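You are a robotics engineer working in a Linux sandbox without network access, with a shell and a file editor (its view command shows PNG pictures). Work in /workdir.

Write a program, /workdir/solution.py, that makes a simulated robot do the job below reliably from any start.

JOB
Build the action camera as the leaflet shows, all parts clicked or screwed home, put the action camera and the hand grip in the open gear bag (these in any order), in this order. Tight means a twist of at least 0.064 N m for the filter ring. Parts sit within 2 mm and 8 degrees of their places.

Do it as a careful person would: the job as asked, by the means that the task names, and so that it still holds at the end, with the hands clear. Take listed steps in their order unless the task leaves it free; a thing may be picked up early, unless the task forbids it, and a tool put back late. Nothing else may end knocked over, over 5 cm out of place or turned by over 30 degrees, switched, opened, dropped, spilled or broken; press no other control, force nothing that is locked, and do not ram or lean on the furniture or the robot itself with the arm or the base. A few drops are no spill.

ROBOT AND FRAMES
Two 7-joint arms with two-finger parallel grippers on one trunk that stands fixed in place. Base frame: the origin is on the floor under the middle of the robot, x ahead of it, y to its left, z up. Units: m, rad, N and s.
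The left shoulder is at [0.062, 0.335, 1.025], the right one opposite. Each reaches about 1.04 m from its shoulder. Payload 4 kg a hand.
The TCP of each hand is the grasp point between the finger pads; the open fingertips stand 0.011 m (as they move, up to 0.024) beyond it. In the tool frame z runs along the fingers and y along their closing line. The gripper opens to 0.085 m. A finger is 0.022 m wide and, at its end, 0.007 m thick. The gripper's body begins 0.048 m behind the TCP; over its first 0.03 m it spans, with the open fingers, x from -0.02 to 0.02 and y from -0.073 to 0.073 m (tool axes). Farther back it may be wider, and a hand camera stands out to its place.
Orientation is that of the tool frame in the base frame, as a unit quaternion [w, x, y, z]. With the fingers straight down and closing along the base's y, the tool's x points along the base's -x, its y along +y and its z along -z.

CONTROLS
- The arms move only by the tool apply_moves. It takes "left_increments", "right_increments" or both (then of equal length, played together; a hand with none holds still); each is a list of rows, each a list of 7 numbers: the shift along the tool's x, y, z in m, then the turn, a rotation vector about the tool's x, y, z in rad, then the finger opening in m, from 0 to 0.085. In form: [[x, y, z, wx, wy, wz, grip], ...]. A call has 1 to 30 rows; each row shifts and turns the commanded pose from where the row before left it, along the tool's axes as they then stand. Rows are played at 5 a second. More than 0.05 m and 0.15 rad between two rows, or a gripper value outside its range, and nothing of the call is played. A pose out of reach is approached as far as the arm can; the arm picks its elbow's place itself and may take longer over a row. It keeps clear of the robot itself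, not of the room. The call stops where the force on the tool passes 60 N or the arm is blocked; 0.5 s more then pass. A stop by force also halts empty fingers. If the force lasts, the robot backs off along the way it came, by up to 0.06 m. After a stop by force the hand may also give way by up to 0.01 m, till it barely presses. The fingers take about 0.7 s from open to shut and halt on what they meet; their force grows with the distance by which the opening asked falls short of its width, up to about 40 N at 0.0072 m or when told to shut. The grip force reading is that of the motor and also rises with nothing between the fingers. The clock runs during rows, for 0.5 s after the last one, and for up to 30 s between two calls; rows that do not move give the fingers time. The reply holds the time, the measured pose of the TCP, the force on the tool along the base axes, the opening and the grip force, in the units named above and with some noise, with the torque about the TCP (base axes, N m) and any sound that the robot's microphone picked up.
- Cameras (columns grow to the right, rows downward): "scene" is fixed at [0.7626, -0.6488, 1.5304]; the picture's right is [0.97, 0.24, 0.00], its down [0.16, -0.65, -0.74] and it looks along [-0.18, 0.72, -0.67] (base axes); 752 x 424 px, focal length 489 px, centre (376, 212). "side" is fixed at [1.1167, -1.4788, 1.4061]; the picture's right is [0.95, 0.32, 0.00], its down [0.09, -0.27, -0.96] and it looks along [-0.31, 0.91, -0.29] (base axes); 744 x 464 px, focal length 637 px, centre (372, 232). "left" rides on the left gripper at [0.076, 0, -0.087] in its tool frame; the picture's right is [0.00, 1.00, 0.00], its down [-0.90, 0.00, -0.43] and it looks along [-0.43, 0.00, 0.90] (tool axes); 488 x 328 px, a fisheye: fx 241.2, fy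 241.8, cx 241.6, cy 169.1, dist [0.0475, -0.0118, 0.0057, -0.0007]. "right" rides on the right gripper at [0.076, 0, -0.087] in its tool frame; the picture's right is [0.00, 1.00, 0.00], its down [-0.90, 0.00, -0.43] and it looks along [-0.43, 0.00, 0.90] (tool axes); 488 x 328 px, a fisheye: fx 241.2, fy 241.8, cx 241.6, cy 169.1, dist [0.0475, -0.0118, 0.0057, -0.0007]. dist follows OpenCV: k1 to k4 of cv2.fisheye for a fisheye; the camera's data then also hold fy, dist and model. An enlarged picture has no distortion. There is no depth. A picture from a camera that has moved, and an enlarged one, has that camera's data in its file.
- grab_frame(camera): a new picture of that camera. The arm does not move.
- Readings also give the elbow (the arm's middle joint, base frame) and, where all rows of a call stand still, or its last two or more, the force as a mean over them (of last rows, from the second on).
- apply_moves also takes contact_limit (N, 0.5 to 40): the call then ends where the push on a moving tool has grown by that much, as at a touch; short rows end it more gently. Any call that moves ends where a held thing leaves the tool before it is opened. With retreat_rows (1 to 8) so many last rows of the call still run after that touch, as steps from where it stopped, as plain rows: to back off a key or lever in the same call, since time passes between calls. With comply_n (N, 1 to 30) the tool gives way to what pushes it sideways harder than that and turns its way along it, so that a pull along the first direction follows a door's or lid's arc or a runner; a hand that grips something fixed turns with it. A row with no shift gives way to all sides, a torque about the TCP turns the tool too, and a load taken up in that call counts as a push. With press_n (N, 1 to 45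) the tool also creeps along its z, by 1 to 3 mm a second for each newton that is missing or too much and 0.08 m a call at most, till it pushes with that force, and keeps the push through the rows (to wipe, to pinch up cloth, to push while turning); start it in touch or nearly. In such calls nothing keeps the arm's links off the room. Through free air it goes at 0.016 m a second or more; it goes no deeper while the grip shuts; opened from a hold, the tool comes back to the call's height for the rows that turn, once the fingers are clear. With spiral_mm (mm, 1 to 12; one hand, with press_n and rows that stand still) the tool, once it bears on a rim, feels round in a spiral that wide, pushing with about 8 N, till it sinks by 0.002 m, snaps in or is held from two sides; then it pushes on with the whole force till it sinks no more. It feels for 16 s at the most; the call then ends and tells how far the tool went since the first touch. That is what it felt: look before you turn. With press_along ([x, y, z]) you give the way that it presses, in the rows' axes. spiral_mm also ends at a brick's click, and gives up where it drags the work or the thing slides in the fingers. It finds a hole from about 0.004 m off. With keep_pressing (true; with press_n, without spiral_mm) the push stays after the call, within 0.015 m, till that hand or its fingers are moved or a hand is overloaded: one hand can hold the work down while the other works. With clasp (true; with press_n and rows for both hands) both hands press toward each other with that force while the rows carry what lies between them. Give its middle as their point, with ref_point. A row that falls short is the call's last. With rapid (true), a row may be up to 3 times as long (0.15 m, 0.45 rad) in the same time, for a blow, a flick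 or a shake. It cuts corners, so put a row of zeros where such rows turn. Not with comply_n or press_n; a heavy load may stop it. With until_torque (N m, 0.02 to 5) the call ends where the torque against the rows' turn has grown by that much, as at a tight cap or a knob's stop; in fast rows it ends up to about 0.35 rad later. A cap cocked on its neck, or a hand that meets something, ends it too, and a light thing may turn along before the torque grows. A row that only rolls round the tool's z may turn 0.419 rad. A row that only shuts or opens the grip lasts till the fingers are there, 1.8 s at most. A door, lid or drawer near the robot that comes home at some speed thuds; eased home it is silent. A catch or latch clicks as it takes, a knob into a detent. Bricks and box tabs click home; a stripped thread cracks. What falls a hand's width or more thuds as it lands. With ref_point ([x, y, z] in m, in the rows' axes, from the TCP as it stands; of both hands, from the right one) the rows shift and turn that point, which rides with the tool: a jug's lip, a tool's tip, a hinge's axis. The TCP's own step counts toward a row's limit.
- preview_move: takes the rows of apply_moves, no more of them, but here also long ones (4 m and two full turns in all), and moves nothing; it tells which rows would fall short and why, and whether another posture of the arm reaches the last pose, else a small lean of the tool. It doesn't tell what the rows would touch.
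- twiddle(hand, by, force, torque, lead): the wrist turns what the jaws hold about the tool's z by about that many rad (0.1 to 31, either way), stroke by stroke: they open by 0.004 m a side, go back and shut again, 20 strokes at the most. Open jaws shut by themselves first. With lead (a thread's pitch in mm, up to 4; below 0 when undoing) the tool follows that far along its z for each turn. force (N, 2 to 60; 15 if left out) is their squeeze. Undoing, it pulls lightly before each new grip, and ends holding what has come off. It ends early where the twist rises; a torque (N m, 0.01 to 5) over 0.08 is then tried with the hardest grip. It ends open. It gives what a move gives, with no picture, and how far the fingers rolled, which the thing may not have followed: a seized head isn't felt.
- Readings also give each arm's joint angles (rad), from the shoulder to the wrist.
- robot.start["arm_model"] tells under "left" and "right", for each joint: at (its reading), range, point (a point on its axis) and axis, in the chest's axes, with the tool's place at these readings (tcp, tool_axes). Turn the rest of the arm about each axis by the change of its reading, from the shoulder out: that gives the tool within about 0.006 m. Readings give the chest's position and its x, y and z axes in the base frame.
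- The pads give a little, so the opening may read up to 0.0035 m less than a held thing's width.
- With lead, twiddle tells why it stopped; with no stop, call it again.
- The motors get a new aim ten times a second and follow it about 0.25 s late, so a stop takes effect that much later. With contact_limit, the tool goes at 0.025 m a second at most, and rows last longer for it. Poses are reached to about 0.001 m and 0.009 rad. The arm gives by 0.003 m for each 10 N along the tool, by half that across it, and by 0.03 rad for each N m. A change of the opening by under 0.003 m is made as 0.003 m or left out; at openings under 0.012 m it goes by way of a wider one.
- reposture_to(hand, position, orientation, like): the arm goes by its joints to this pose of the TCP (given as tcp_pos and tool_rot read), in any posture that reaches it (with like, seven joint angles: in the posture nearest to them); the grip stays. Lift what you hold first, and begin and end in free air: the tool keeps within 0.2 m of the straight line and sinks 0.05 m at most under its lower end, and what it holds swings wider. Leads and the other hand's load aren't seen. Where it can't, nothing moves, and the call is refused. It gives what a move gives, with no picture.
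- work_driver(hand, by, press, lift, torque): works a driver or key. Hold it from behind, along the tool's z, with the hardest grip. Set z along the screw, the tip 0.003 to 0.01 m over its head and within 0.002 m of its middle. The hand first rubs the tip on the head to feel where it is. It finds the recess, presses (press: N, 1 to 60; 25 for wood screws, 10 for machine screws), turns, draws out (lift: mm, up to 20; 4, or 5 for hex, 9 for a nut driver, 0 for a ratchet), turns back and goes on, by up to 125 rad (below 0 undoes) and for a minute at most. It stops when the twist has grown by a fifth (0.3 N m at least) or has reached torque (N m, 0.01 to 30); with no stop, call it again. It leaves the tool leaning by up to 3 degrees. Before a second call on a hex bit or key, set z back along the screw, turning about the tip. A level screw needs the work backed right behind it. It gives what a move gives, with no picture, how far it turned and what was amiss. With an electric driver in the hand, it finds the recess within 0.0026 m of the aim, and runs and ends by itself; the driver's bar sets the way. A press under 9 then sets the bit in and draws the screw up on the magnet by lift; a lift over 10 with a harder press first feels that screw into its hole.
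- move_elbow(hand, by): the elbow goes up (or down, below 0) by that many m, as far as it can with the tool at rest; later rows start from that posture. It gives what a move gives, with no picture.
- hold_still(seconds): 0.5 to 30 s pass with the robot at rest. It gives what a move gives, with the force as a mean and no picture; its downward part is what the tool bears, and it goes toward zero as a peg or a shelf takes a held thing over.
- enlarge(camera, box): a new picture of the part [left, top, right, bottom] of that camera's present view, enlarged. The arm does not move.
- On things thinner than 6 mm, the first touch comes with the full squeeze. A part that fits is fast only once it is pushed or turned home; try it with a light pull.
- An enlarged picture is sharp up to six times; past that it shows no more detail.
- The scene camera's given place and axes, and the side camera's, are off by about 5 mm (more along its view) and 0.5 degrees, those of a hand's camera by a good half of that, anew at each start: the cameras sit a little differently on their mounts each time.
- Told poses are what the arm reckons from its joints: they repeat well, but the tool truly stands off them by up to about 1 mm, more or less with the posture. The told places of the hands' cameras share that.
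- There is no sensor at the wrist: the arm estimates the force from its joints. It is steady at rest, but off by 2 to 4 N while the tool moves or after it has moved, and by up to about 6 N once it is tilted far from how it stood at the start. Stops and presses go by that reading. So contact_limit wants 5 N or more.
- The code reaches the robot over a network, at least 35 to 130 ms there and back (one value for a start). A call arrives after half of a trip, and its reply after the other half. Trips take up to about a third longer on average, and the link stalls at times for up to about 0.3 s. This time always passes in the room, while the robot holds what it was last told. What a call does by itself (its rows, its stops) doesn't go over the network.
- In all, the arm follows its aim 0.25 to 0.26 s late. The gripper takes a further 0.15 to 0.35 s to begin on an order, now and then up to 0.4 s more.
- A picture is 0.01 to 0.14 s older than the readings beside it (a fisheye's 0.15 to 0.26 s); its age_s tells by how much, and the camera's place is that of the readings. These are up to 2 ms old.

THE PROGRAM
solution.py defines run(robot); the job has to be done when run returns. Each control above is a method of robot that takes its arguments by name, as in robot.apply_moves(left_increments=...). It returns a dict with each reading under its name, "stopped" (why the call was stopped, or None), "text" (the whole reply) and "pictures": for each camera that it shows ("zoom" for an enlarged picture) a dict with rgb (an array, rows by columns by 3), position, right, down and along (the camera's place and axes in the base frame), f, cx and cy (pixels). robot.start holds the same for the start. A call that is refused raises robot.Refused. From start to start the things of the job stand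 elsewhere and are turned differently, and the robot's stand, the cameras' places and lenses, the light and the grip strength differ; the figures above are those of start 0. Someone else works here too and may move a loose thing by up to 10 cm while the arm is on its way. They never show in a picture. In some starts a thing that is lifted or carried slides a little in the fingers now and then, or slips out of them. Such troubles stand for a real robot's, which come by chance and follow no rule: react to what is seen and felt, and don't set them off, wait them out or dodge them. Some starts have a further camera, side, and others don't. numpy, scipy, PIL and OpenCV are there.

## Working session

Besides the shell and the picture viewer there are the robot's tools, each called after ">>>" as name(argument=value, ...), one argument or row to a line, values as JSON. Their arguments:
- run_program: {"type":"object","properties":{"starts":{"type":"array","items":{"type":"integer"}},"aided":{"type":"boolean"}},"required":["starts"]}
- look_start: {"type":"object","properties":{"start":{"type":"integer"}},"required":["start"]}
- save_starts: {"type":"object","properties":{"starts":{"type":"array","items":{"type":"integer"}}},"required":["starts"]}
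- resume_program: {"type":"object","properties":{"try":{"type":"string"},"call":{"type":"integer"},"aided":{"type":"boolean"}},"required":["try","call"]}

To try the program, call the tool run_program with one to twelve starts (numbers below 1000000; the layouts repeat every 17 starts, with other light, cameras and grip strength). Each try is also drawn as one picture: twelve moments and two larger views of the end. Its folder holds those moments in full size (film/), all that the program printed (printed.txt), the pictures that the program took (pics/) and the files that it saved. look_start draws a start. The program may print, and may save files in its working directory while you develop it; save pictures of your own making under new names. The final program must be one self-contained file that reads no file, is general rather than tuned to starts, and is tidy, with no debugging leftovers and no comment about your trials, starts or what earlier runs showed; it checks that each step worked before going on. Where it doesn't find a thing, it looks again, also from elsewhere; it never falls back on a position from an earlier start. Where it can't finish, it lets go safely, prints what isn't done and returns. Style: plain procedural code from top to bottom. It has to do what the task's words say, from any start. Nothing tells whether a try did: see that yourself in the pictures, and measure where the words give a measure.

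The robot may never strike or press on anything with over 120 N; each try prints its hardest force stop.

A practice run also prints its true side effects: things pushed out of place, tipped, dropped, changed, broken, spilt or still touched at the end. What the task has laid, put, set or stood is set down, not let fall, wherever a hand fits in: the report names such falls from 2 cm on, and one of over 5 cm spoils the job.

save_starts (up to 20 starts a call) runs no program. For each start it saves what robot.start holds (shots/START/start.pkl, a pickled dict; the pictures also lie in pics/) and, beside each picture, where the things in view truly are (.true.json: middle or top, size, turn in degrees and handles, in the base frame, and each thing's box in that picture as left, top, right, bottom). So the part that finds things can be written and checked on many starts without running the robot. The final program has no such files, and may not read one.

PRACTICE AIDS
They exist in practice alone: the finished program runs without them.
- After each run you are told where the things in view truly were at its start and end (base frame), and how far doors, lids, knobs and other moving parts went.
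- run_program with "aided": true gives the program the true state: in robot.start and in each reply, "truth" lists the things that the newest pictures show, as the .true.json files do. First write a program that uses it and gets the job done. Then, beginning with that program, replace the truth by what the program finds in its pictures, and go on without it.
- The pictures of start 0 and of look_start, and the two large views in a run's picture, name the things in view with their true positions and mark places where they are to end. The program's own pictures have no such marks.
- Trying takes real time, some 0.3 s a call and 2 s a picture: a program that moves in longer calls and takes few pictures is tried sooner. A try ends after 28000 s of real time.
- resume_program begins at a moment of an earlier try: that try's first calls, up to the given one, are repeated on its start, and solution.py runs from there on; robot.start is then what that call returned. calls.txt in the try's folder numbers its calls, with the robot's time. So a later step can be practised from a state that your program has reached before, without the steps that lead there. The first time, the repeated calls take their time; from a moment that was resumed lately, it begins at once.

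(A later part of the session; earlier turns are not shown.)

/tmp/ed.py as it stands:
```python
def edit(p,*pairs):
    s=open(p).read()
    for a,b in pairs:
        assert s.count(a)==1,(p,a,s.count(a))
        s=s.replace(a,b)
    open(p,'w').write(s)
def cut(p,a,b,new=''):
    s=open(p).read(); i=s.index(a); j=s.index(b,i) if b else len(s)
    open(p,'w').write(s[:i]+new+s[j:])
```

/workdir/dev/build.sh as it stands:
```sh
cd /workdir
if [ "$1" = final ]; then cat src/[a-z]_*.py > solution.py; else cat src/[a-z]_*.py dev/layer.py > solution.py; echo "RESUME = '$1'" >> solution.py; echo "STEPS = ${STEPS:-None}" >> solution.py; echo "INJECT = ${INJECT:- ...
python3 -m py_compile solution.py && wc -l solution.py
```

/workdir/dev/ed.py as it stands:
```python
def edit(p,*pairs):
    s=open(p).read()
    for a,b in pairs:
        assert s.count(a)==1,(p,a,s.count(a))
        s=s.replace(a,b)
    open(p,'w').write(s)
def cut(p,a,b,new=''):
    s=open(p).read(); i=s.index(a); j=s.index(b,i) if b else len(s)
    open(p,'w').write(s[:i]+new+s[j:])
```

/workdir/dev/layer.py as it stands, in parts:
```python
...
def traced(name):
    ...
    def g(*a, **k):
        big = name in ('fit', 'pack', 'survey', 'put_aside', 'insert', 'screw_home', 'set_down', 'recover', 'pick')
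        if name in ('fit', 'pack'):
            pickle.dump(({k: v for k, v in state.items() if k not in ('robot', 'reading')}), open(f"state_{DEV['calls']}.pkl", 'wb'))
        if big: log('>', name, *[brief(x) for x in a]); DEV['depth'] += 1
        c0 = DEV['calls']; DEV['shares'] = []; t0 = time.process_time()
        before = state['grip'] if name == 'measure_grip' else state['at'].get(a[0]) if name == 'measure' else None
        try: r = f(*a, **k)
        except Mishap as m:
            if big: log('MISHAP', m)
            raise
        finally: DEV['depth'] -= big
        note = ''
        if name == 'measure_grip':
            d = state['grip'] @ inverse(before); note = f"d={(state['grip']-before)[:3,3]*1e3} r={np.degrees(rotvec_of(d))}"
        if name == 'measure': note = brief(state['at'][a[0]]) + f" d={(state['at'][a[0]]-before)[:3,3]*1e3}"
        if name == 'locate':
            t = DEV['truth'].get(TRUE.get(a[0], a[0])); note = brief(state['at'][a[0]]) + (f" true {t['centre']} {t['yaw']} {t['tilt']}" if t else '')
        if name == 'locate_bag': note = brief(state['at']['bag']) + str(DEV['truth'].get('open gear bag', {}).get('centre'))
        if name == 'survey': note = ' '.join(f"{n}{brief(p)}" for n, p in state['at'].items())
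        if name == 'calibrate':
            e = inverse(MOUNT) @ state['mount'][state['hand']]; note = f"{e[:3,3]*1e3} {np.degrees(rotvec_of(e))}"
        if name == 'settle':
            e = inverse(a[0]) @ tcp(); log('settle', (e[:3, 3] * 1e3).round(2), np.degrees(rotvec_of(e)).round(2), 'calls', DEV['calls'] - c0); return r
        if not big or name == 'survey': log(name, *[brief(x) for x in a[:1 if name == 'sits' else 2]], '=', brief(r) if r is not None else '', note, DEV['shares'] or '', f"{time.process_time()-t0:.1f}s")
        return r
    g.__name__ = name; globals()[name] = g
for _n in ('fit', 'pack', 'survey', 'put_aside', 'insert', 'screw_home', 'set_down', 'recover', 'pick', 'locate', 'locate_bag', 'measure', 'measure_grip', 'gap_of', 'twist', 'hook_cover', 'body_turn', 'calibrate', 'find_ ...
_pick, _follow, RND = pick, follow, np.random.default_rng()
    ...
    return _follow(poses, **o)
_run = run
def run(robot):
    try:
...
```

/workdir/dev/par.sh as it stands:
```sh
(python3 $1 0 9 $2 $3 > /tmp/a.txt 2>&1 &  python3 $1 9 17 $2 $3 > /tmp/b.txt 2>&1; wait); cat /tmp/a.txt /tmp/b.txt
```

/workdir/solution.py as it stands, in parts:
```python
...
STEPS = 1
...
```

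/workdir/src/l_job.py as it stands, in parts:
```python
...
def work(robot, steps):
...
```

```bash
cd /workdir/dev; sed "s/for name,k in (.*):$/for name,k in (('memory card',1),)*4+(('memory card',2),):/" plan2.py > plan4.py; time sh par.sh plan4.py | cut -c1-200
```

```text
0 card 1 0.759 card:l b1.6 e1.8>(0.750L) e1.0 | card:r b0.6 e1.3>(0.752) e1.0 | card:l b0.0 e0.1 7s
0 card 1 0.759 card:l b2.3 e0.6>(0.750L) e0.8 | card:r b0.8 e0.6>(0.752) e2.7 | card:l b0.0 e0.1 6s
0 card 1 0.750 card:l b1.6 e1.1>(0.750L) e0.3 | card:r b0.6 e1.2>(0.752) e0.9 | card:l b0.0 e0.1 6s
0 card 1 0.750 card:r b1.6 e2.7>(0.750L) e0.4 | card:l b1.6 e0.8>(0.750L) e0.7 | card:r b0.6 e1.8>(0.752) e0.9 | card:l b0.0 e0.1 8s
0 card 2 0.774 card:l b0.8 e0.9>(0.752) e1.0 | card:l b0.0 e0.1 5s
1 card 1 0.763 card:r b1.6 e1.4>(0.765L) e0.9 | card:l b0.8 e0.9>(0.752) e0.7 | card:l b0.0 e0.1 5s
1 card 1 0.750 card:l b1.6 e1.4>(0.750L) e0.6 | card:r b0.8 e0.6>(0.752) e2.1 | card:r b0.0 e0.0 5s
1 card 1 0.750 card:r b0.8 e0.6>(0.752) e2.1 | card:r b0.0 e0.0 4s
1 card 1 0.763 card:r b0.8 e0.8>(0.752) e2.1 | card:r b0.0 e0.0 4s
1 card 2 0.765 card:l b1.0 e0.6>(0.752) e1.0 | card:l b0.0 e0.1 5s
2 card 1 0.750 modu:r b0.0 e0.0>(0.749) e0.0 | card:l b1.6 e1.9>(0.756L) e0.9 | card:r b0.6 e1.3>(0.752) e1.6 | card:r b0.0 e0.0 3s
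2 card 1 0.750 card:l b0.8 e0.6>(0.749) e0.9 | card:l b0.0 e0.0 1s
2 card 1 0.764 card:r b0.8 e0.7>(0.749) e0.9 | card:r b0.0 e0.0 1s
2 card 1 0.774 card:r b1.6 e0.9>(0.765L) e1.0 | card:l b0.6 e2.4>(0.752) e0.4 | card:l b0.0 e0.0 2s
2 card 2 0.765 card:r b1.6 e0.5>(0.765L) e0.1 | card:r b0.6 e1.4>(0.752) e1.6 | card:r b0.0 e0.0 2s
3 card 1 0.786 card:r b1.6 e1.4>(0.765L) e0.7 | card:l b0.6 e1.4>(0.752) e1.0 | card:r b0.0 e0.4 4s
3 card 1 0.750 modu:r b0.0 e0.0>(0.749) e0.0 | card:l b1.6 e1.0>(0.750L) e1.4 | card:r b0.8 e1.0>(0.752) e2.6 | card:r b0.0 e0.4 10s
3 card 1 0.786 card:r b1.0 e1.8>(0.752) e3.2 | card:r b0.0 e0.4 3s
3 card 1 0.774 card:l b1.6 e1.8>(0.750L) e0.6 | card:r b0.8 e0.6>(0.752) e2.6 | card:r b0.0 e0.4 5s
3 card 2 0.765 card:l b1.6 e0.1>(0.765L) e0.1 | card:l b0.6 e1.0>(0.752) e1.0 | card:r b0.0 e0.4 4s
4 card 1 0.750 card:r b2.3 e1.8>(0.750L) e0.6 | card:r b0.8 e0.6>(0.752) e2.1 | card:r b0.0 e0.0 4s
4 card 1 0.759 card:l b2.1 e0.4>(0.750L) e1.2 | card:r b0.8 e0.6>(0.752) e2.1 | card:r b0.0 e0.0 4s
4 card 1 0.750 card:r b1.0 e0.9>(0.752) e3.5 | card:r b0.0 e0.0 3s
4 card 1 0.759 card:r b1.0 e1.7>(0.752) e3.5 | card:r b0.0 e0.0 2s
4 card 2 0.765 card:r b1.6 e0.0>(0.765L) e0.0 | card:l b0.8 e0.6>(0.752) e0.9 | card:r b0.0 e0.0 4s
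5 card 1 0.750 card:r b1.6 e0.9>(0.750L) e0.6 | card:l b0.8 e1.0>(0.752) e2.0 | card:l b0.0 e0.0 2s
5 card 1 0.763 card:l b0.8 e1.0>(0.750L) e0.7 | card:l b0.8 e0.8>(0.752) e2.0 | card:l b0.0 e0.0 2s
5 card 1 0.750 card:l b1.6 e1.8>(0.750L) e0.6 | card:r b1.6 e1.2>(0.750L) e0.6 | card:l b0.8 e1.0>(0.752) e2.0 | card:l b0.0 e0.0 3s
5 card 1 0.759 card:r b1.6 e0.6>(0.750L) e0.6 | card:l b0.8 e1.0>(0.752) e2.0 | card:l b0.0 e0.0 2s
5 card 2 0.774 card:r b1.6 e0.0>(0.765L) e0.0 | card:l b0.6 e1.2>(0.752) e0.4 | card:l b0.0 e0.0 2s
6 card 1 0.759 card:l b0.8 e0.7>(0.749) e0.9 | card:r b0.0 e0.1 2s
6 card 1 0.750 card:r b1.6 e1.4>(0.765L) e1.1 | card:l b1.0 e0.6>(0.752) e1.7 | card:r b0.0 e0.9 4s
6 card 1 0.750 card:r b0.8 e3.0>(0.749) e1.5 | card:r b0.0 e0.0 3s
6 card 1 0.759 card:l b1.6 e1.5>(0.765L) e1.4 | card:l b1.0 e0.8>(0.752) e1.7 | card:r b0.0 e0.9 3s
6 card 2 0.778 card:r b1.6 e0.1>(0.765L) e0.0 | card:l b0.8 e0.8>(0.752) e1.1 | card:r b0.0 e0.9 4s
7 card 1 0.763 card:l b0.8 e0.6>(0.750L) e0.6 | card:l b0.8 e0.9>(0.752) e1.9 | card:l b0.0 e0.0 2s
7 card 1 0.750 card:l b0.8 e1.4>(0.750L) e0.6 | card:l b0.8 e0.9>(0.752) e1.9 | card:l b0.0 e0.0 2s
7 card 1 0.763 card:l b2.3 e1.0>(0.750L) e0.6 | card:l b0.8 e1.4>(0.752) e1.9 | card:l b0.0 e0.0 2s
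7 card 1 0.750 card:r b1.6 e1.5>(0.750L) e0.4 | card:l b0.8 e0.9>(0.752) e1.9 | card:l b0.0 e0.0 2s
7 card 2 0.778 card:r b1.6 e0.0>(0.765L) e0.1 | card:r b0.6 e1.3>(0.752) e1.6 | card:r b0.0 e0.0 1s
8 card 1 0.759 card:r b2.3 e0.6>(0.750L) e0.9 | card:r b0.6 e1.2>(0.752) e0.6 | card:r b0.0 e0.5 5s
8 card 1 0.759 card:r b0.8 e1.5>(0.752) e2.2 | card:r b0.0 e0.5 4s
8 card 1 0.759 card:l b1.6 e0.6>(0.750L) e0.6 | card:r b0.8 e1.0>(0.752) e2.3 | card:r b0.0 e0.5 6s
8 card 1 0.759 card:r b2.3 e0.7>(0.750L) e1.0 | card:r b0.6 e1.2>(0.752) e0.6 | card:r b0.0 e0.5 5s
8 card 2 0.765 body:r b0.0 e0.0>(0.749) e0.0 | card:r b1.6 e0.4>(0.765L) e0.1 | card:l b0.8 e0.9>(0.752) e0.9 | card:l b0.0 e0.3 9s
9 card 1 0.763 card:r b0.6 e1.0>(0.752) e1.4 | grip:r b0.0 e0.0>(0.749) e0.0 | card:r b0.0 e0.0 5s
9 card 1 0.759 card:r b1.0 e1.3>(0.752) e3.5 | grip:r b0.0 e0.0>(0.749) e0.0 | card:r b0.0 e0.0 5s
9 card 1 0.763 card:l b2.3 e0.6>(0.750L) e1.2 | card:r b0.8 e1.3>(0.752) e2.8 | grip:r b0.0 e0.0>(0.749) e0.0 | card:r b0.0 e0.0 7s
9 card 1 0.750 card:l b1.6 e1.9>(0.750L) e0.4 | card:r b0.8 e0.6>(0.752) e2.8 | grip:r b0.0 e0.0>(0.749) e0.0 | card:r b0.0 e0.0 7s
9 card 2 0.778 card:r b1.6 e0.0>(0.765L) e0.0 | card:l b0.8 e0.9>(0.752) e0.7 | grip:l b0.0 e0.0>(0.749) e0.0 | card:r b0.0 e0.0 8s
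10 card 1 0.763 card:l b1.6 e1.7>(0.750L) e0.6 | card:r b0.6 e1.2>(0.752) e2.0 | card:l b0.0 e0.0 3s
10 card 1 0.759 card:r b1.6 e0.6>(0.750L) e0.6 | card:l b0.6 e1.0>(0.752) e0.7 | card:l b0.0 e0.0 3s
10 card 1 0.759 card:l b0.6 e1.0>(0.752) e0.7 | card:l b0.0 e0.0 2s
10 card 1 0.763 card:r b1.6 e0.6>(0.750L) e0.6 | card:l b0.6 e1.0>(0.752) e0.7 | card:l b0.0 e0.0 4s
10 card 2 0.778 card:l b1.6 e1.4>(0.750L) e0.9 | card:r b0.6 e1.0>(0.752) e2.0 | card:l b0.0 e0.0 4s
11 card 1 0.750 body:r b0.0 e0.0>(0.749) e0.0 | card:l b2.3 e0.9>(0.750L) e0.6 | card:r b1.6 e1.0>(0.765L) e1.6 | card:l b1.0 e1.7>(0.752) e2.2 | grip:l b0.2 e0.0>(0.749) e0.0 | card:l b0.0 e0.1 13s
11 card 1 0.759 card:l b2.3 e1.1>(0.750L) e0.6 | card:r b1.6 e0.9>(0.765L) e0.7 | card:l b0.8 e0.6>(0.752) e2.1 | grip:l b0.0 e0.0>(0.749) e0.0 | card:l b0.0 e0.1 10s
11 card 1 0.763 card:r b1.6 e1.4>(0.765L) e0.6 | card:l b0.8 e0.6>(0.752) e2.1 | grip:l b0.0 e0.0>(0.749) e0.0 | card:l b0.0 e0.1 9s
11 card 1 0.750 card:l b2.3 e2.8>(0.750L) e0.6 | card:r b1.6 e0.9>(0.765L) e0.7 | card:l b0.8 e0.6>(0.752) e2.1 | grip:l b0.0 e0.0>(0.749) e0.0 | card:l b0.0 e0.1 9s
11 card 2 0.765 grip:l b0.0 e0.0>(0.749) e0.0 | card:l b1.6 e0.4>(0.765L) e0.2 | card:l b0.6 e1.0>(0.752) e1.0 | card:l b0.0 e0.1 10s
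12 card 1 0.760 card:r b1.6 e0.9>(0.765L) e0.7 | card:l b0.8 e0.9>(0.752) e1.4 | card:r b0.0 e0.0 5s
12 card 1 0.750 card:r b1.6 e1.8>(0.750L) e0.7 | card:r b1.0 e1.4>(0.752) e3.5 | card:r b0.0 e0.0 5s
12 card 1 0.760 card:r b1.0 e1.7>(0.752) e3.5 | card:r b0.0 e0.0 4s
12 card 1 0.750 card:r b1.6 e1.8>(0.765L) e0.9 | card:l b0.8 e0.9>(0.752) e1.4 | card:r b0.0 e0.0 6s
12 card 2 0.765 card:r b1.6 e0.1>(0.765L) e0.0 | card:l b0.6 e1.0>(0.752) e0.8 | card:r b0.0 e0.0 5s
13 card 1 0.750 card:r b0.8 e1.8>(0.752) e2.5 | card:r b0.0 e0.3 3s
13 card 1 0.764 card:r b1.0 e0.8>(0.752) e2.9 | card:r b0.0 e0.3 3s
13 card 1 0.764 card:r b0.8 e1.5>(0.752) e2.3 | card:r b0.0 e0.3 3s
13 card 1 0.750 card:r b1.6 e1.3>(0.765L) e1.7 | card:l b0.8 e0.8>(0.752) e1.6 | card:r b0.0 e0.3 4s
13 card 2 0.765 card:r b1.6 e1.2>(0.765L) e0.0 | card:l b0.6 e1.7>(0.752) e0.8 | card:r b0.0 e0.3 3s
14 card 1 0.750 cap:l b0.2 e1.9>(0.749) e0.1 | card:l b2.1 e2.3>(0.750L) e1.8 | card:r b0.6 e1.4>(0.752) e1.7 | grip:r b0.0 e0.0>(0.749) e0.0 | card:r b0.0 e0.4 10s
14 card 1 0.763 card:r b1.6 e0.8>(0.765L) e0.7 | card:l b0.6 e1.0>(0.752) e1.2 | grip:l b0.0 e0.0>(0.749) e0.0 | card:r b0.0 e0.4 7s
14 card 1 0.750 card:r b1.6 e2.0>(0.750L) e0.4 | card:l b2.1 e0.4>(0.750L) e1.8 | card:r b0.6 e1.4>(0.752) e1.7 | grip:r b0.0 e0.0>(0.749) e0.0 | card:r b0.0 e0.4 9s
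14 card 1 0.759 card:r b0.8 e1.0>(0.750L) e0.6 | card:r b0.6 e1.0>(0.752) e1.7 | grip:r b0.0 e0.0>(0.749) e0.0 | card:r b0.0 e0.4 7s
14 card 2 0.765 card:l b0.8 e2.2>(0.752) e1.6 | grip:l b0.0 e0.0>(0.749) e0.0 | card:r b0.0 e0.4 2s
15 card 1 0.763 card:r b1.6 e0.9>(0.765L) e0.7 | card:l b0.8 e0.8>(0.752) e0.7 | card:l b0.0 e0.1 3s
15 card 1 0.759 card:l b2.3 e1.5>(0.750L) e0.9 | card:r b0.8 e1.0>(0.752) e2.1 | card:r b0.0 e0.0 3s
15 card 1 0.763 card:r b1.6 e0.9>(0.765L) e0.7 | card:l b0.8 e0.8>(0.752) e0.7 | card:l b0.0 e0.1 3s
15 card 1 0.763 card:r b1.6 e0.4>(0.750L) e1.5 | card:r b0.8 e0.6>(0.752) e2.1 | card:r b0.0 e0.0 3s
15 card 2 0.778 card:l b1.0 e1.0>(0.752) e1.4 | card:l b0.0 e0.1 2s
16 card 1 0.763 card:r b0.6 e1.0>(0.752) e0.9 | card:l b0.0 e0.1 2s
16 card 1 0.763 card:r b1.6 e0.8>(0.765L) e0.7 | card:l b0.8 e1.4>(0.752) e0.9 | card:l b0.0 e0.1 3s
16 card 1 0.763 card:r b1.6 e0.8>(0.765L) e0.7 | card:l b0.8 e1.4>(0.752) e0.9 | card:l b0.0 e0.1 3s
16 card 1 0.763 card:l b1.6 e0.6>(0.750L) e0.6 | card:r b0.8 e1.2>(0.752) e2.5 | card:l b0.0 e0.1 3s
16 card 2 0.765 card:l b1.0 e1.3>(0.752) e1.0 | card:l b0.0 e0.1 2s
real	3m19.757s
user	6m18.620s
sys	0m12.870s
```

```bash
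cd /workdir; python3 - <<'EOF'
exec(open('/workdir/dev/ed.py').read())
edit('/workdir/dev/layer.py',("_run = run\n","_run, _work = run, work\ndef work(robot, steps): _work(robot, steps[:STEPS])\n"),("'insert', 'screw_home', 'set_down', 'recover', 'pick')\n        if","'insert', 'screw_home', 'set_down', 'recover', 'pick', 'put_back')\n        if"),("'find_furniture', 'settle')","'find_furniture', 'settle', 'put_back')"))
EOF
STEPS=1 INJECT="{'memory card':1.0,'*':0}" sh dev/build.sh
```

```text
1849 solution.py
```

>>> run_program(
  starts=[83,84,85,86,87,88,89,90,91,92,93,94],
  aided=true,
)

```text
start 83: the program ran to its end; ended at 478 s after 310 calls; force stops 0; side effects: none; picture: runs/024_start83/film.png
truly, at the start (base frame, m): action camera middle [0.544, -0.144, 0.756], turned 59.0 degrees; memory card middle [0.576, -0.018, 0.761], turned -45.0 degrees; camera battery middle [0.419, -0.095, 0.752], turned 73.0 degrees; lens module middle [0.677, -0.116, 0.767], turned 69.0 degrees; front cover middle [0.728, -0.197, 0.76], turned 59.0 degrees; filter ring middle [0.661, -0.237, 0.754], turned -45.0 degrees; lens cap middle [0.746, -0.299, 0.754], turned -103.0 degrees; shutter cap middle [0.617, -0.127, 0.753], turned -38.0 degrees; open gear bag middle [0.69, 0.244, 0.794]; hand grip middle [0.505, 0.107, 0.789], turned 81.0 degrees
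truly, at the end (base frame, m): action camera middle [0.486, -0.033, 0.756], turned 30.0 degrees; memory card middle [0.568, -0.054, 0.75], turned 57.0 degrees; camera battery middle [0.419, -0.095, 0.752], turned 73.0 degrees; lens module middle [0.678, -0.116, 0.767], turned 69.0 degrees; front cover middle [0.728, -0.197, 0.76], turned 59.0 degrees; filter ring middle [0.661, -0.237, 0.754], turned -45.0 degrees; lens cap middle [0.746, -0.299, 0.754], turned -103.0 degrees; shutter cap middle [0.617, -0.127, 0.753], turned -38.0 degrees; open gear bag middle [0.69, 0.244, 0.794]; hand grip middle [0.505, 0.107, 0.79], turned 81.0 degrees; cabin door lever middle [0.644, 0.589, 1.021], turned to -0.0 degrees (shut 0.0, open 40.0); cabin door middle [0.439, 0.793, 0.999], turned to 0.0 degrees (shut 0.0, open 100.0)
truly, parts that move: cabin door lever turns from 0 (shut) to 40 (open) degrees: -0 at the start, -0 to -0 on the way, -0 at the end; cabin door turns from 0 (shut) to 100 (open) degrees: 0 at the start, 0 to 0 on the way, 0 at the end
INJECT memory card <545.3,-46.2,773.6 y-170.6 t0.3>
memory card: the memory card slipped out of the fingers
memory card: the memory card doesn't go into its holder
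memory card: the memory card doesn't go into its holder
memory card: the memory card doesn't go into its holder
memory card: the memory card doesn't go into its holder
INJECT memory card <503.2,-5.0,804.2 y30.3 t0.2>
memory card: the memory card slipped out of the fingers
not done: fit the memory card
calls 310 pics 76 time 478.3 cpu 89 rss 252

start 84: the program ran to its end; ended at 357 s after 176 calls; force stops 0; side effects: none; picture: runs/024_start84/film.png
truly, at the start (base frame, m): action camera middle [0.547, -0.073, 0.756], turned -175.0 degrees; memory card middle [0.576, 0.053, 0.761], turned -45.0 degrees; camera battery middle [0.387, -0.012, 0.752], turned -96.0 degrees; lens module middle [0.67, -0.006, 0.767], turned -111.0 degrees; front cover middle [0.718, -0.109, 0.76], turned 140.0 degrees; filter ring middle [0.654, -0.179, 0.754], turned -104.0 degrees; lens cap middle [0.726, -0.231, 0.754], turned -45.0 degrees; shutter cap middle [0.739, -0.189, 0.753], turned 35.0 degrees; open gear bag middle [0.69, 0.315, 0.794]; hand grip middle [0.412, 0.101, 0.789], turned 147.0 degrees
truly, at the end (base frame, m): action camera middle [0.577, -0.041, 0.756], turned -150.0 degrees; memory card middle [0.552, -0.055, 0.765], turned 30.0 degrees; camera battery middle [0.387, -0.012, 0.752], turned -96.0 degrees; lens module middle [0.67, -0.006, 0.767], turned -111.0 degrees; front cover middle [0.719, -0.109, 0.76], turned 140.0 degrees; filter ring middle [0.654, -0.179, 0.754], turned -104.0 degrees; lens cap middle [0.726, -0.231, 0.754], turned -45.0 degrees; shutter cap middle [0.739, -0.189, 0.753], turned 35.0 degrees; open gear bag middle [0.69, 0.315, 0.794]; hand grip middle [0.412, 0.101, 0.789], turned 147.0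 degrees; cabin door lever middle [0.644, 0.66, 1.021], turned to -0.0 degrees (shut 0.0, open 40.0)
truly, parts that move: cabin door lever turns from 0 (shut) to 40 (open) degrees: -0 at the start, -0 to -0 on the way, -0 at the end
INJECT memory card <537.1,-22.4,773.1 y36.6 t0.3>
memory card: the memory card slipped out of the fingers
done
calls 176 pics 49 time 357.3 cpu 67 rss 257

start 85: the program ran to its end; ended at 610 s after 402 calls; force stops 0; side effects: none; picture: runs/024_start85/film.png
truly, at the start (base frame, m): action camera middle [0.629, -0.033, 0.756], turned 123.0 degrees; memory card middle [0.541, 0.088, 0.761], turned -45.0 degrees; camera battery middle [0.531, 0.244, 0.752], turned 129.0 degrees; lens module middle [0.704, 0.006, 0.766], turned -73.0 degrees; front cover middle [0.754, -0.132, 0.76], turned 141.0 degrees; filter ring middle [0.626, -0.131, 0.754], turned -45.0 degrees; lens cap middle [0.691, -0.196, 0.754], turned -45.0 degrees; shutter cap middle [0.572, -0.094, 0.753], turned -160.0 degrees; open gear bag middle [0.654, 0.35, 0.794]; hand grip middle [0.429, 0.061, 0.798], turned 2.0 degrees
truly, at the end (base frame, m): action camera middle [0.591, -0.009, 0.756], turned -150.0 degrees; memory card middle [0.54, 0.088, 0.761], turned 135.0 degrees; camera battery middle [0.531, 0.244, 0.752], turned 129.0 degrees; lens module middle [0.704, 0.007, 0.765], turned -73.0 degrees; front cover middle [0.754, -0.132, 0.76], turned 141.0 degrees; filter ring middle [0.626, -0.131, 0.754], turned -45.0 degrees; lens cap middle [0.691, -0.196, 0.754], turned -45.0 degrees; shutter cap middle [0.572, -0.094, 0.753], turned -160.0 degrees; open gear bag middle [0.654, 0.35, 0.794]; hand grip middle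 [0.428, 0.061, 0.798], turned 2.0 degrees; cabin door lever middle [0.608, 0.695, 1.021], turned to -0.0 degrees (shut 0.0, open 40.0)
truly, parts that move: cabin door lever turns from 0 (shut) to 40 (open) degrees: -0 at the start, -0 to -0 on the way, -0 at the end
INJECT memory card <515.1,6.8,774.6 y29.7 t0.1>
memory card: the memory card slipped out of the fingers
memory card: the memory card doesn't go into its holder
memory card: the memory card doesn't go into its holder
memory card: the memory card doesn't go into its holder
memory card: the memory card doesn't go into its holder
memory card: the memory card isn't where it was seen
not done: fit the memory card
calls 402 pics 97 time 610.4 cpu 108 rss 267

start 86: the program ran to its end; ended at 531 s after 256 calls; force stops 0; side effects: none; picture: runs/024_start86/film.png
truly, at the start (base frame, m): action camera middle [0.52, -0.122, 0.756], turned -7.0 degrees; memory card middle [0.506, 0.053, 0.761], turned -45.0 degrees; camera battery middle [0.387, 0.132, 0.747], turned -30.0 degrees; lens module middle [0.62, 0.025, 0.764], turned -106.0 degrees; front cover middle [0.663, -0.13, 0.76], turned 106.0 degrees; filter ring middle [0.59, -0.166, 0.754], turned -45.0 degrees; lens cap middle [0.655, -0.231, 0.754], turned -45.0 degrees; shutter cap middle [0.707, -0.18, 0.753], turned 34.0 degrees; open gear bag middle [0.619, 0.315, 0.794]; hand grip middle [0.498, 0.207, 0.789], turned -66.0 degrees; small work board middle [0.566, -0.071, 0.749], turned -45.0 degrees
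truly, at the end (base frame, m): action camera middle [0.52, -0.052, 0.756], turned 31.0 degrees; memory card middle [0.545, -0.037, 0.765], turned 30.0 degrees; camera battery middle [0.387, 0.132, 0.747], turned -30.0 degrees; lens module middle [0.62, 0.025, 0.764], turned -106.0 degrees; front cover middle [0.664, -0.13, 0.76], turned 106.0 degrees; filter ring middle [0.591, -0.166, 0.754], turned -45.0 degrees; lens cap middle [0.656, -0.232, 0.754], turned -45.0 degrees; shutter cap middle [0.707, -0.18, 0.753], turned 34.0 degrees; open gear bag middle [0.619, 0.315, 0.794]; hand grip middle [0.498, 0.207, 0.789], turned -66.0 degrees; cabin door lever middle [0.573, 0.66, 1.021], turned to -0.0 degrees (shut 0.0, open 40.0)
truly, parts that move: cabin door lever turns from 0 (shut) to 40 (open) degrees: -0 at the start, -0 to -0 on the way, -0 at the end
INJECT memory card <511.7,43.7,770.9 y141.6 t0.2>
memory card: the memory card slipped out of the fingers
memory card: the fingers missed the memory card
memory card: the memory card can't be got at
done
calls 256 pics 75 time 531.2 cpu 115 rss 265

start 87: the program ran to its end; ended at 706 s after 327 calls; force stops 0; side effects: none; picture: runs/024_start87/film.png
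truly, at the start (base frame, m): action camera middle [0.362, -0.054, 0.756], turned -18.0 degrees; memory card middle [0.445, 0.08, 0.761], turned -90.0 degrees; camera battery middle [0.392, 0.087, 0.761], turned 6.0 degrees; lens module middle [0.476, 0.023, 0.767], turned 171.0 degrees; front cover middle [0.417, -0.207, 0.76], turned 95.0 degrees; filter ring middle [0.34, -0.175, 0.754], turned 20.0 degrees; lens cap middle [0.413, -0.132, 0.754], turned 87.0 degrees; shutter cap middle [0.431, -0.035, 0.753], turned 165.0 degrees; open gear bag middle [0.71, 0.185, 0.794]; hand grip middle [0.55, 0.129, 0.789], turned 17.0 degrees
truly, at the end (base frame, m): action camera middle [0.377, -0.067, 0.756], turned 29.0 degrees; memory card middle [0.402, -0.052, 0.765], turned 29.0 degrees; camera battery middle [0.392, 0.087, 0.761], turned 6.0 degrees; lens module middle [0.476, 0.023, 0.767], turned 171.0 degrees; front cover middle [0.428, -0.207, 0.76], turned 150.0 degrees; filter ring middle [0.34, -0.175, 0.754], turned 19.0 degrees; lens cap middle [0.402, 0.014, 0.754], turned 7.0 degrees; shutter cap middle [0.431, -0.035, 0.753], turned 165.0 degrees; open gear bag middle [0.71, 0.185, 0.794]; hand grip middle [0.55, 0.129, 0.789], turned 17.0 degrees
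truly, parts that move: cabin door lever turns from 0 (shut) to 40 (open) degrees: -0 at the start, -0 to -0 on the way, -0 at the end
INJECT memory card <381.5,-92.1,775.9 y162.0 t0.2>
memory card: the memory card slipped out of the fingers
memory card: the memory card can't be got at
INJECT memory card <418.7,157.4,777.0 y-120.2 t62.3>
memory card: the memory card slipped out of the fingers
done
calls 327 pics 96 time 706.1 cpu 136 rss 258

start 88: the program ran to its end; ended at 574 s after 291 calls; force stops 0; side effects: none; picture: runs/024_start88/film.png
truly, at the start (base frame, m): action camera middle [0.651, -0.074, 0.756], turned -71.0 degrees; memory card middle [0.58, 0.053, 0.761], turned -46.0 degrees; camera battery middle [0.465, 0.065, 0.761], turned 126.0 degrees; lens module middle [0.584, -0.001, 0.767], turned 13.0 degrees; front cover middle [0.732, -0.127, 0.76], turned 19.0 degrees; filter ring middle [0.663, -0.167, 0.754], turned -46.0 degrees; lens cap middle [0.727, -0.233, 0.754], turned -46.0 degrees; shutter cap middle [0.568, -0.093, 0.753], turned 102.0 degrees; open gear bag middle [0.69, 0.315, 0.794]; hand grip middle [0.423, 0.126, 0.789], turned 1.0 degrees; small work board middle [0.639, -0.071, 0.749], turned -46.0 degrees
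truly, at the end (base frame, m): action camera middle [0.514, 0.022, 0.756], turned -88.0 degrees; memory card middle [0.515, -0.007, 0.765], turned -88.0 degrees; camera battery middle [0.466, 0.064, 0.761], turned 126.0 degrees; lens module middle [0.585, -0.002, 0.767], turned 13.0 degrees; front cover middle [0.733, -0.128, 0.76], turned 19.0 degrees; filter ring middle [0.663, -0.168, 0.754], turned -46.0 degrees; lens cap middle [0.727, -0.234, 0.754], turned -46.0 degrees; shutter cap middle [0.569, -0.094, 0.753], turned 102.0 degrees; open gear bag middle [0.69, 0.315, 0.794]; hand grip middle [0.423, 0.126, 0.789], turned 1.0 degrees; cabin door lever middle [0.644, 0.66, 1.021], turned to -0.0 degrees (shut 0.0, open 40.0)
truly, parts that move: cabin door lever turns from 0 (shut) to 40 (open) degrees: -0 at the start, -0 to -0 on the way, -0 at the end
INJECT memory card <632.9,-111.2,773.5 y109.2 t0.3>
memory card: the memory card slipped out of the fingers
INJECT memory card <629.2,-84.3,776.5 y128.7 t83.7>
memory card: the memory card has shifted in the fingers
memory card: the memory card doesn't go into its holder
done
calls 291 pics 71 time 573.7 cpu 100 rss 259

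start 89: the program ran to its end; ended at 461 s after 211 calls; force stops 0; side effects: cam card is still touched; picture: runs/024_start89/film.png
truly, at the start (base frame, m): action camera middle [0.541, -0.101, 0.756], turned 25.0 degrees; memory card middle [0.541, 0.018, 0.761], turned -45.0 degrees; camera battery middle [0.605, 0.08, 0.752], turned 81.0 degrees; lens module middle [0.63, -0.029, 0.767], turned 55.0 degrees; front cover middle [0.714, -0.17, 0.76], turned -45.0 degrees; filter ring middle [0.626, -0.202, 0.754], turned -45.0 degrees; lens cap middle [0.699, -0.262, 0.754], turned -9.0 degrees; shutter cap middle [0.624, -0.091, 0.753], turned 178.0 degrees; open gear bag middle [0.654, 0.28, 0.794]; hand grip middle [0.393, -0.088, 0.789], turned -30.0 degrees; small work board middle [0.601, -0.106, 0.749], turned -45.0 degrees
truly, at the end (base frame, m): action camera middle [0.543, -0.078, 0.756], turned 30.0 degrees; memory card middle [0.421, 0.007, 0.761], turned -89.0 degrees; camera battery middle [0.605, 0.08, 0.752], turned 81.0 degrees; lens module middle [0.63, -0.029, 0.767], turned 55.0 degrees; front cover middle [0.714, -0.17, 0.76], turned -45.0 degrees; filter ring middle [0.626, -0.202, 0.754], turned -45.0 degrees; lens cap middle [0.699, -0.262, 0.754], turned -9.0 degrees; shutter cap middle [0.624, -0.091, 0.753], turned 178.0 degrees; open gear bag middle [0.654, 0.28, 0.794]; hand grip middle [0.392, -0.089, 0.79], turned -30.0 degrees; small work board middle [0.601, -0.106, 0.749], turned -45.0 degrees
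truly, parts that move: cabin door lever turns from 0 (shut) to 40 (open) degrees: -0 at the start, -0 to -0 on the way, -0 at the end; cabin door turns from 0 (shut) to 100 (open) degrees: 0 at the start, 0 to 0 on the way, 0 at the end
memory card: the memory card slipped out of the fingers
INJECT memory card <540.1,8.3,769.9 y120.7 t0.2>
memory card: the memory card slipped out of the fingers
INJECT memory card <535.3,16.8,784.2 y-5.6 t81.8>
memory card: the memory card slipped out of the fingers
memory card: the memory card met something on its way down
memory card: the memory card met something on its way down
memory card: the memory card met something on its way down
the memory card met something on its way down
not done: fit the memory card
calls 211 pics 57 time 461.2 cpu 95 rss 258

start 90: the program ran to its end; ended at 706 s after 327 calls; force stops 0; side effects: none; picture: runs/024_start90/film.png
truly, at the start (base frame, m): action camera middle [0.443, -0.03, 0.756], turned 178.0 degrees; memory card middle [0.448, 0.079, 0.761], turned -88.0 degrees; camera battery middle [0.475, 0.127, 0.761], turned -155.0 degrees; lens module middle [0.299, 0.032, 0.764], turned -78.0 degrees; front cover middle [0.44, -0.126, 0.76], turned 154.0 degrees; filter ring middle [0.36, -0.138, 0.754], turned -88.0 degrees; lens cap middle [0.388, -0.228, 0.754], turned -111.0 degrees; shutter cap middle [0.349, -0.081, 0.753], turned 122.0 degrees; open gear bag middle [0.71, 0.185, 0.794]; hand grip middle [0.414, 0.19, 0.798], turned -123.0 degrees; camera leaflet middle [0.657, -0.134, 0.873], turned -95.0 degrees; small work board middle [0.407, -0.052, 0.749], turned -88.0 degrees
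truly, at the end (base frame, m): action camera middle [0.443, -0.029, 0.756], turned 177.0 degrees; memory card middle [0.414, -0.028, 0.765], turned -2.0 degrees; camera battery middle [0.475, 0.127, 0.761], turned -155.0 degrees; lens module middle [0.299, 0.032, 0.764], turned -78.0 degrees; front cover middle [0.44, -0.126, 0.76], turned 154.0 degrees; filter ring middle [0.36, -0.138, 0.754], turned -88.0 degrees; lens cap middle [0.388, -0.228, 0.754], turned -111.0 degrees; shutter cap middle [0.349, -0.081, 0.753], turned 122.0 degrees; open gear bag middle [0.71, 0.185, 0.794]; hand grip middle [0.414, 0.191, 0.798], turned -123.0 degrees
truly, parts that move: cabin door lever turns from 0 (shut) to 40 (open) degrees: -0 at the start, -0 to -0 on the way, -0 at the end
INJECT memory card <448.0,79.5,769.9 y91.9 t0.2>
memory card: the memory card slipped out of the fingers
INJECT memory card <434.7,48.1,771.1 y55.6 t2.9>
memory card: the memory card slipped out of the fingers
memory card: the memory card can't be got at
done
calls 327 pics 93 time 706.1 cpu 127 rss 256

start 91: the program ran to its end; ended at 1424 s after 583 calls; force stops 0; side effects: none; picture: runs/024_start91/film.png
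truly, at the start (base frame, m): action camera middle [0.648, -0.139, 0.756], turned 45.0 degrees; memory card middle [0.612, 0.019, 0.761], turned -44.0 degrees; camera battery middle [0.46, 0.047, 0.758], turned 77.0 degrees; lens module middle [0.551, -0.096, 0.767], turned -76.0 degrees; front cover middle [0.788, -0.166, 0.76], turned -44.0 degrees; filter ring middle [0.7, -0.199, 0.754], turned -44.0 degrees; lens cap middle [0.766, -0.263, 0.754], turned -44.0 degrees; shutter cap middle [0.678, -0.068, 0.753], turned 135.0 degrees; open gear bag middle [0.725, 0.28, 0.794]; hand grip middle [0.537, 0.049, 0.798], turned 30.0 degrees; small work board middle [0.674, -0.104, 0.749], turned -44.0 degrees
truly, at the end (base frame, m): action camera middle [0.701, -0.132, 0.756], turned 0.0 degrees; memory card middle [0.73, -0.132, 0.765], turned -180.0 degrees; camera battery middle [0.459, 0.048, 0.758], turned 77.0 degrees; lens module middle [0.551, -0.096, 0.767], turned -76.0 degrees; front cover middle [0.788, -0.166, 0.76], turned -44.0 degrees; filter ring middle [0.7, -0.199, 0.754], turned -44.0 degrees; lens cap middle [0.766, -0.263, 0.754], turned -44.0 degrees; shutter cap middle [0.622, 0.131, 0.744], turned 110.0 degrees; open gear bag middle [0.725, 0.28, 0.794]; hand grip middle [0.527, -0.006, 0.798], turned 35.0 degrees; cabin door lever middle [0.679, 0.624, 1.021], turned to -0.0 degrees (shut 0.0, open 40.0)
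truly, parts that move: cabin door lever turns from 0 (shut) to 40 (open) degrees: -0 at the start, -0 to -0 on the way, -0 at the end
INJECT memory card <630.7,-11.6,774.2 y30.3 t0.1>
memory card: the memory card slipped out of the fingers
memory card: the memory card can't be got at
INJECT memory card <638.0,-24.8,805.0 y30.2 t0.3>
memory card: the memory card slipped out of the fingers
memory card: the memory card can't be got at
memory card: the shutter cap met something on its way down
done
calls 583 pics 161 time 1424.4 cpu 217 rss 276

start 92: the program ran to its end; ended at 717 s after 278 calls; force stops 0; side effects: none; picture: runs/024_start92/film.png
truly, at the start (base frame, m): action camera middle [0.359, 0.015, 0.756], turned 168.0 degrees; memory card middle [0.445, 0.08, 0.761], turned -90.0 degrees; camera battery middle [0.566, 0.174, 0.752], turned -45.0 degrees; lens module middle [0.493, -0.201, 0.767], turned -177.0 degrees; front cover middle [0.435, -0.175, 0.76], turned -90.0 degrees; filter ring middle [0.337, -0.131, 0.754], turned -7.0 degrees; lens cap middle [0.35, -0.227, 0.754], turned -90.0 degrees; shutter cap middle [0.415, -0.04, 0.753], turned -131.0 degrees; open gear bag middle [0.71, 0.185, 0.794]; hand grip middle [0.423, 0.259, 0.757], turned 1.0 degrees; small work board middle [0.4, -0.05, 0.749], turned -90.0 degrees
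truly, at the end (base frame, m): action camera middle [0.376, 0.024, 0.757], turned -60.0 degrees; memory card middle [0.351, 0.055, 0.75], turned -42.0 degrees; camera battery middle [0.566, 0.174, 0.752], turned -45.0 degrees; lens module middle [0.493, -0.201, 0.767], turned -177.0 degrees; front cover middle [0.435, -0.175, 0.76], turned -90.0 degrees; filter ring middle [0.337, -0.131, 0.754], turned -7.0 degrees; lens cap middle [0.35, -0.227, 0.754], turned -90.0 degrees; shutter cap middle [0.415, -0.04, 0.753], turned -131.0 degrees; open gear bag middle [0.71, 0.185, 0.794]; hand grip middle [0.423, 0.259, 0.757], turned 1.0 degrees
truly, parts that move: cabin door lever turns from 0 (shut) to 40 (open) degrees: -0 at the start, -0 to -0 on the way, -0 at the end
INJECT memory card <327.8,5.7,804.3 y167.1 t0.1>
memory card: the memory card slipped out of the fingers
memory card: the memory card had fallen into the body
memory card: the memory card had fallen into the body
memory card: the memory card had fallen into the body
memory card: the memory card can't be got at
memory card: the memory card can't be got at
not done: fit the memory card
calls 278 pics 95 time 716.9 cpu 183 rss 297

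start 93: the program ran to its end; ended at 245 s after 120 calls; force stops 0; side effects: none; picture: runs/024_start93/film.png
truly, at the start (base frame, m): action camera middle [0.668, -0.1, 0.756], turned -72.0 degrees; memory card middle [0.612, 0.018, 0.761], turned -45.0 degrees; camera battery middle [0.489, 0.052, 0.761], turned -58.0 degrees; lens module middle [0.599, -0.186, 0.764], turned 52.0 degrees; front cover middle [0.785, -0.17, 0.76], turned -45.0 degrees; filter ring middle [0.706, -0.173, 0.754], turned 120.0 degrees; lens cap middle [0.762, -0.267, 0.754], turned -45.0 degrees; shutter cap middle [0.707, -0.239, 0.753], turned 13.0 degrees; open gear bag middle [0.725, 0.28, 0.794]; hand grip middle [0.474, -0.108, 0.789], turned -17.0 degrees
truly, at the end (base frame, m): action camera middle [0.618, -0.08, 0.756], turned -59.0 degrees; memory card middle [0.633, -0.105, 0.765], turned -60.0 degrees; camera battery middle [0.489, 0.052, 0.761], turned -58.0 degrees; lens module middle [0.599, -0.186, 0.764], turned 51.0 degrees; front cover middle [0.785, -0.17, 0.76], turned -45.0 degrees; filter ring middle [0.706, -0.173, 0.754], turned 120.0 degrees; lens cap middle [0.762, -0.267, 0.754], turned -45.0 degrees; shutter cap middle [0.707, -0.239, 0.753], turned 13.0 degrees; open gear bag middle [0.725, 0.28, 0.794]; hand grip middle [0.474, -0.108, 0.789], turned -17.0 degrees; cabin door lever middle [0.679, 0.624, 1.021], turned to -0.0 degrees (shut 0.0, open 40.0)
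truly, parts that move: cabin door lever turns from 0 (shut) to 40 (open) degrees: -0 at the start, -0 to -0 on the way, -0 at the end
INJECT memory card <591.6,-15.1,774.1 y131.3 t0.2>
memory card: the memory card slipped out of the fingers
done
calls 120 pics 31 time 244.6 cpu 48 rss 239

start 94: the program ran to its end; ended at 884 s after 458 calls; force stops 0; side effects: none; picture: runs/024_start94/film.png
truly, at the start (base frame, m): action camera middle [0.575, -0.042, 0.756], turned -101.0 degrees; memory card middle [0.541, 0.018, 0.761], turned -45.0 degrees; camera battery middle [0.528, 0.128, 0.756], turned 139.0 degrees; lens module middle [0.519, -0.151, 0.767], turned -67.0 degrees; front cover middle [0.714, -0.17, 0.76], turned -45.0 degrees; filter ring middle [0.588, -0.18, 0.754], turned 83.0 degrees; lens cap middle [0.691, -0.267, 0.754], turned -45.0 degrees; shutter cap middle [0.626, -0.121, 0.753], turned -26.0 degrees; open gear bag middle [0.654, 0.28, 0.794]; hand grip middle [0.524, 0.06, 0.798], turned 81.0 degrees
truly, at the end (base frame, m): action camera middle [0.576, -0.044, 0.756], turned -101.0 degrees; memory card middle [0.523, 0.038, 0.75], turned -158.0 degrees; camera battery middle [0.529, 0.129, 0.756], turned 139.0 degrees; lens module middle [0.519, -0.151, 0.767], turned -67.0 degrees; front cover middle [0.715, -0.17, 0.76], turned -45.0 degrees; filter ring middle [0.588, -0.18, 0.754], turned 83.0 degrees; lens cap middle [0.691, -0.267, 0.754], turned -45.0 degrees; shutter cap middle [0.626, -0.121, 0.753], turned -26.0 degrees; open gear bag middle [0.654, 0.28, 0.794]; hand grip middle [0.422, 0.005, 0.798], turned 59.0 degrees; cabin door lever middle [0.608, 0.624, 1.021], turned to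 -0.0 degrees (shut 0.0, open 40.0); cabin door middle [0.404, 0.828, 0.999], turned to 0.0 degrees (shut 0.0, open 100.0)
truly, parts that move: cabin door lever turns from 0 (shut) to 40 (open) degrees: -0 at the start, -0 to -0 on the way, -0 at the end; cabin door turns from 0 (shut) to 100 (open) degrees: 0 at the start, 0 to 0 on the way, 0 at the end
INJECT memory card <538.4,-3.1,774.4 y121.1 t0.2>
memory card: the memory card slipped out of the fingers
memory card: the memory card slipped out of the fingers
memory card: the memory card doesn't go in
INJECT memory card <538.8,-67.2,775.6 y-101.5 t0.1>
memory card: the memory card slipped out of the fingers
INJECT memory card <509.4,56.6,766.4 y-46.4 t62.5>
memory card: the memory card slipped out of the fingers
memory card: the memory card can't be got at
not done: fit the memory card
calls 458 pics 102 time 883.7 cpu 150 rss 272
```

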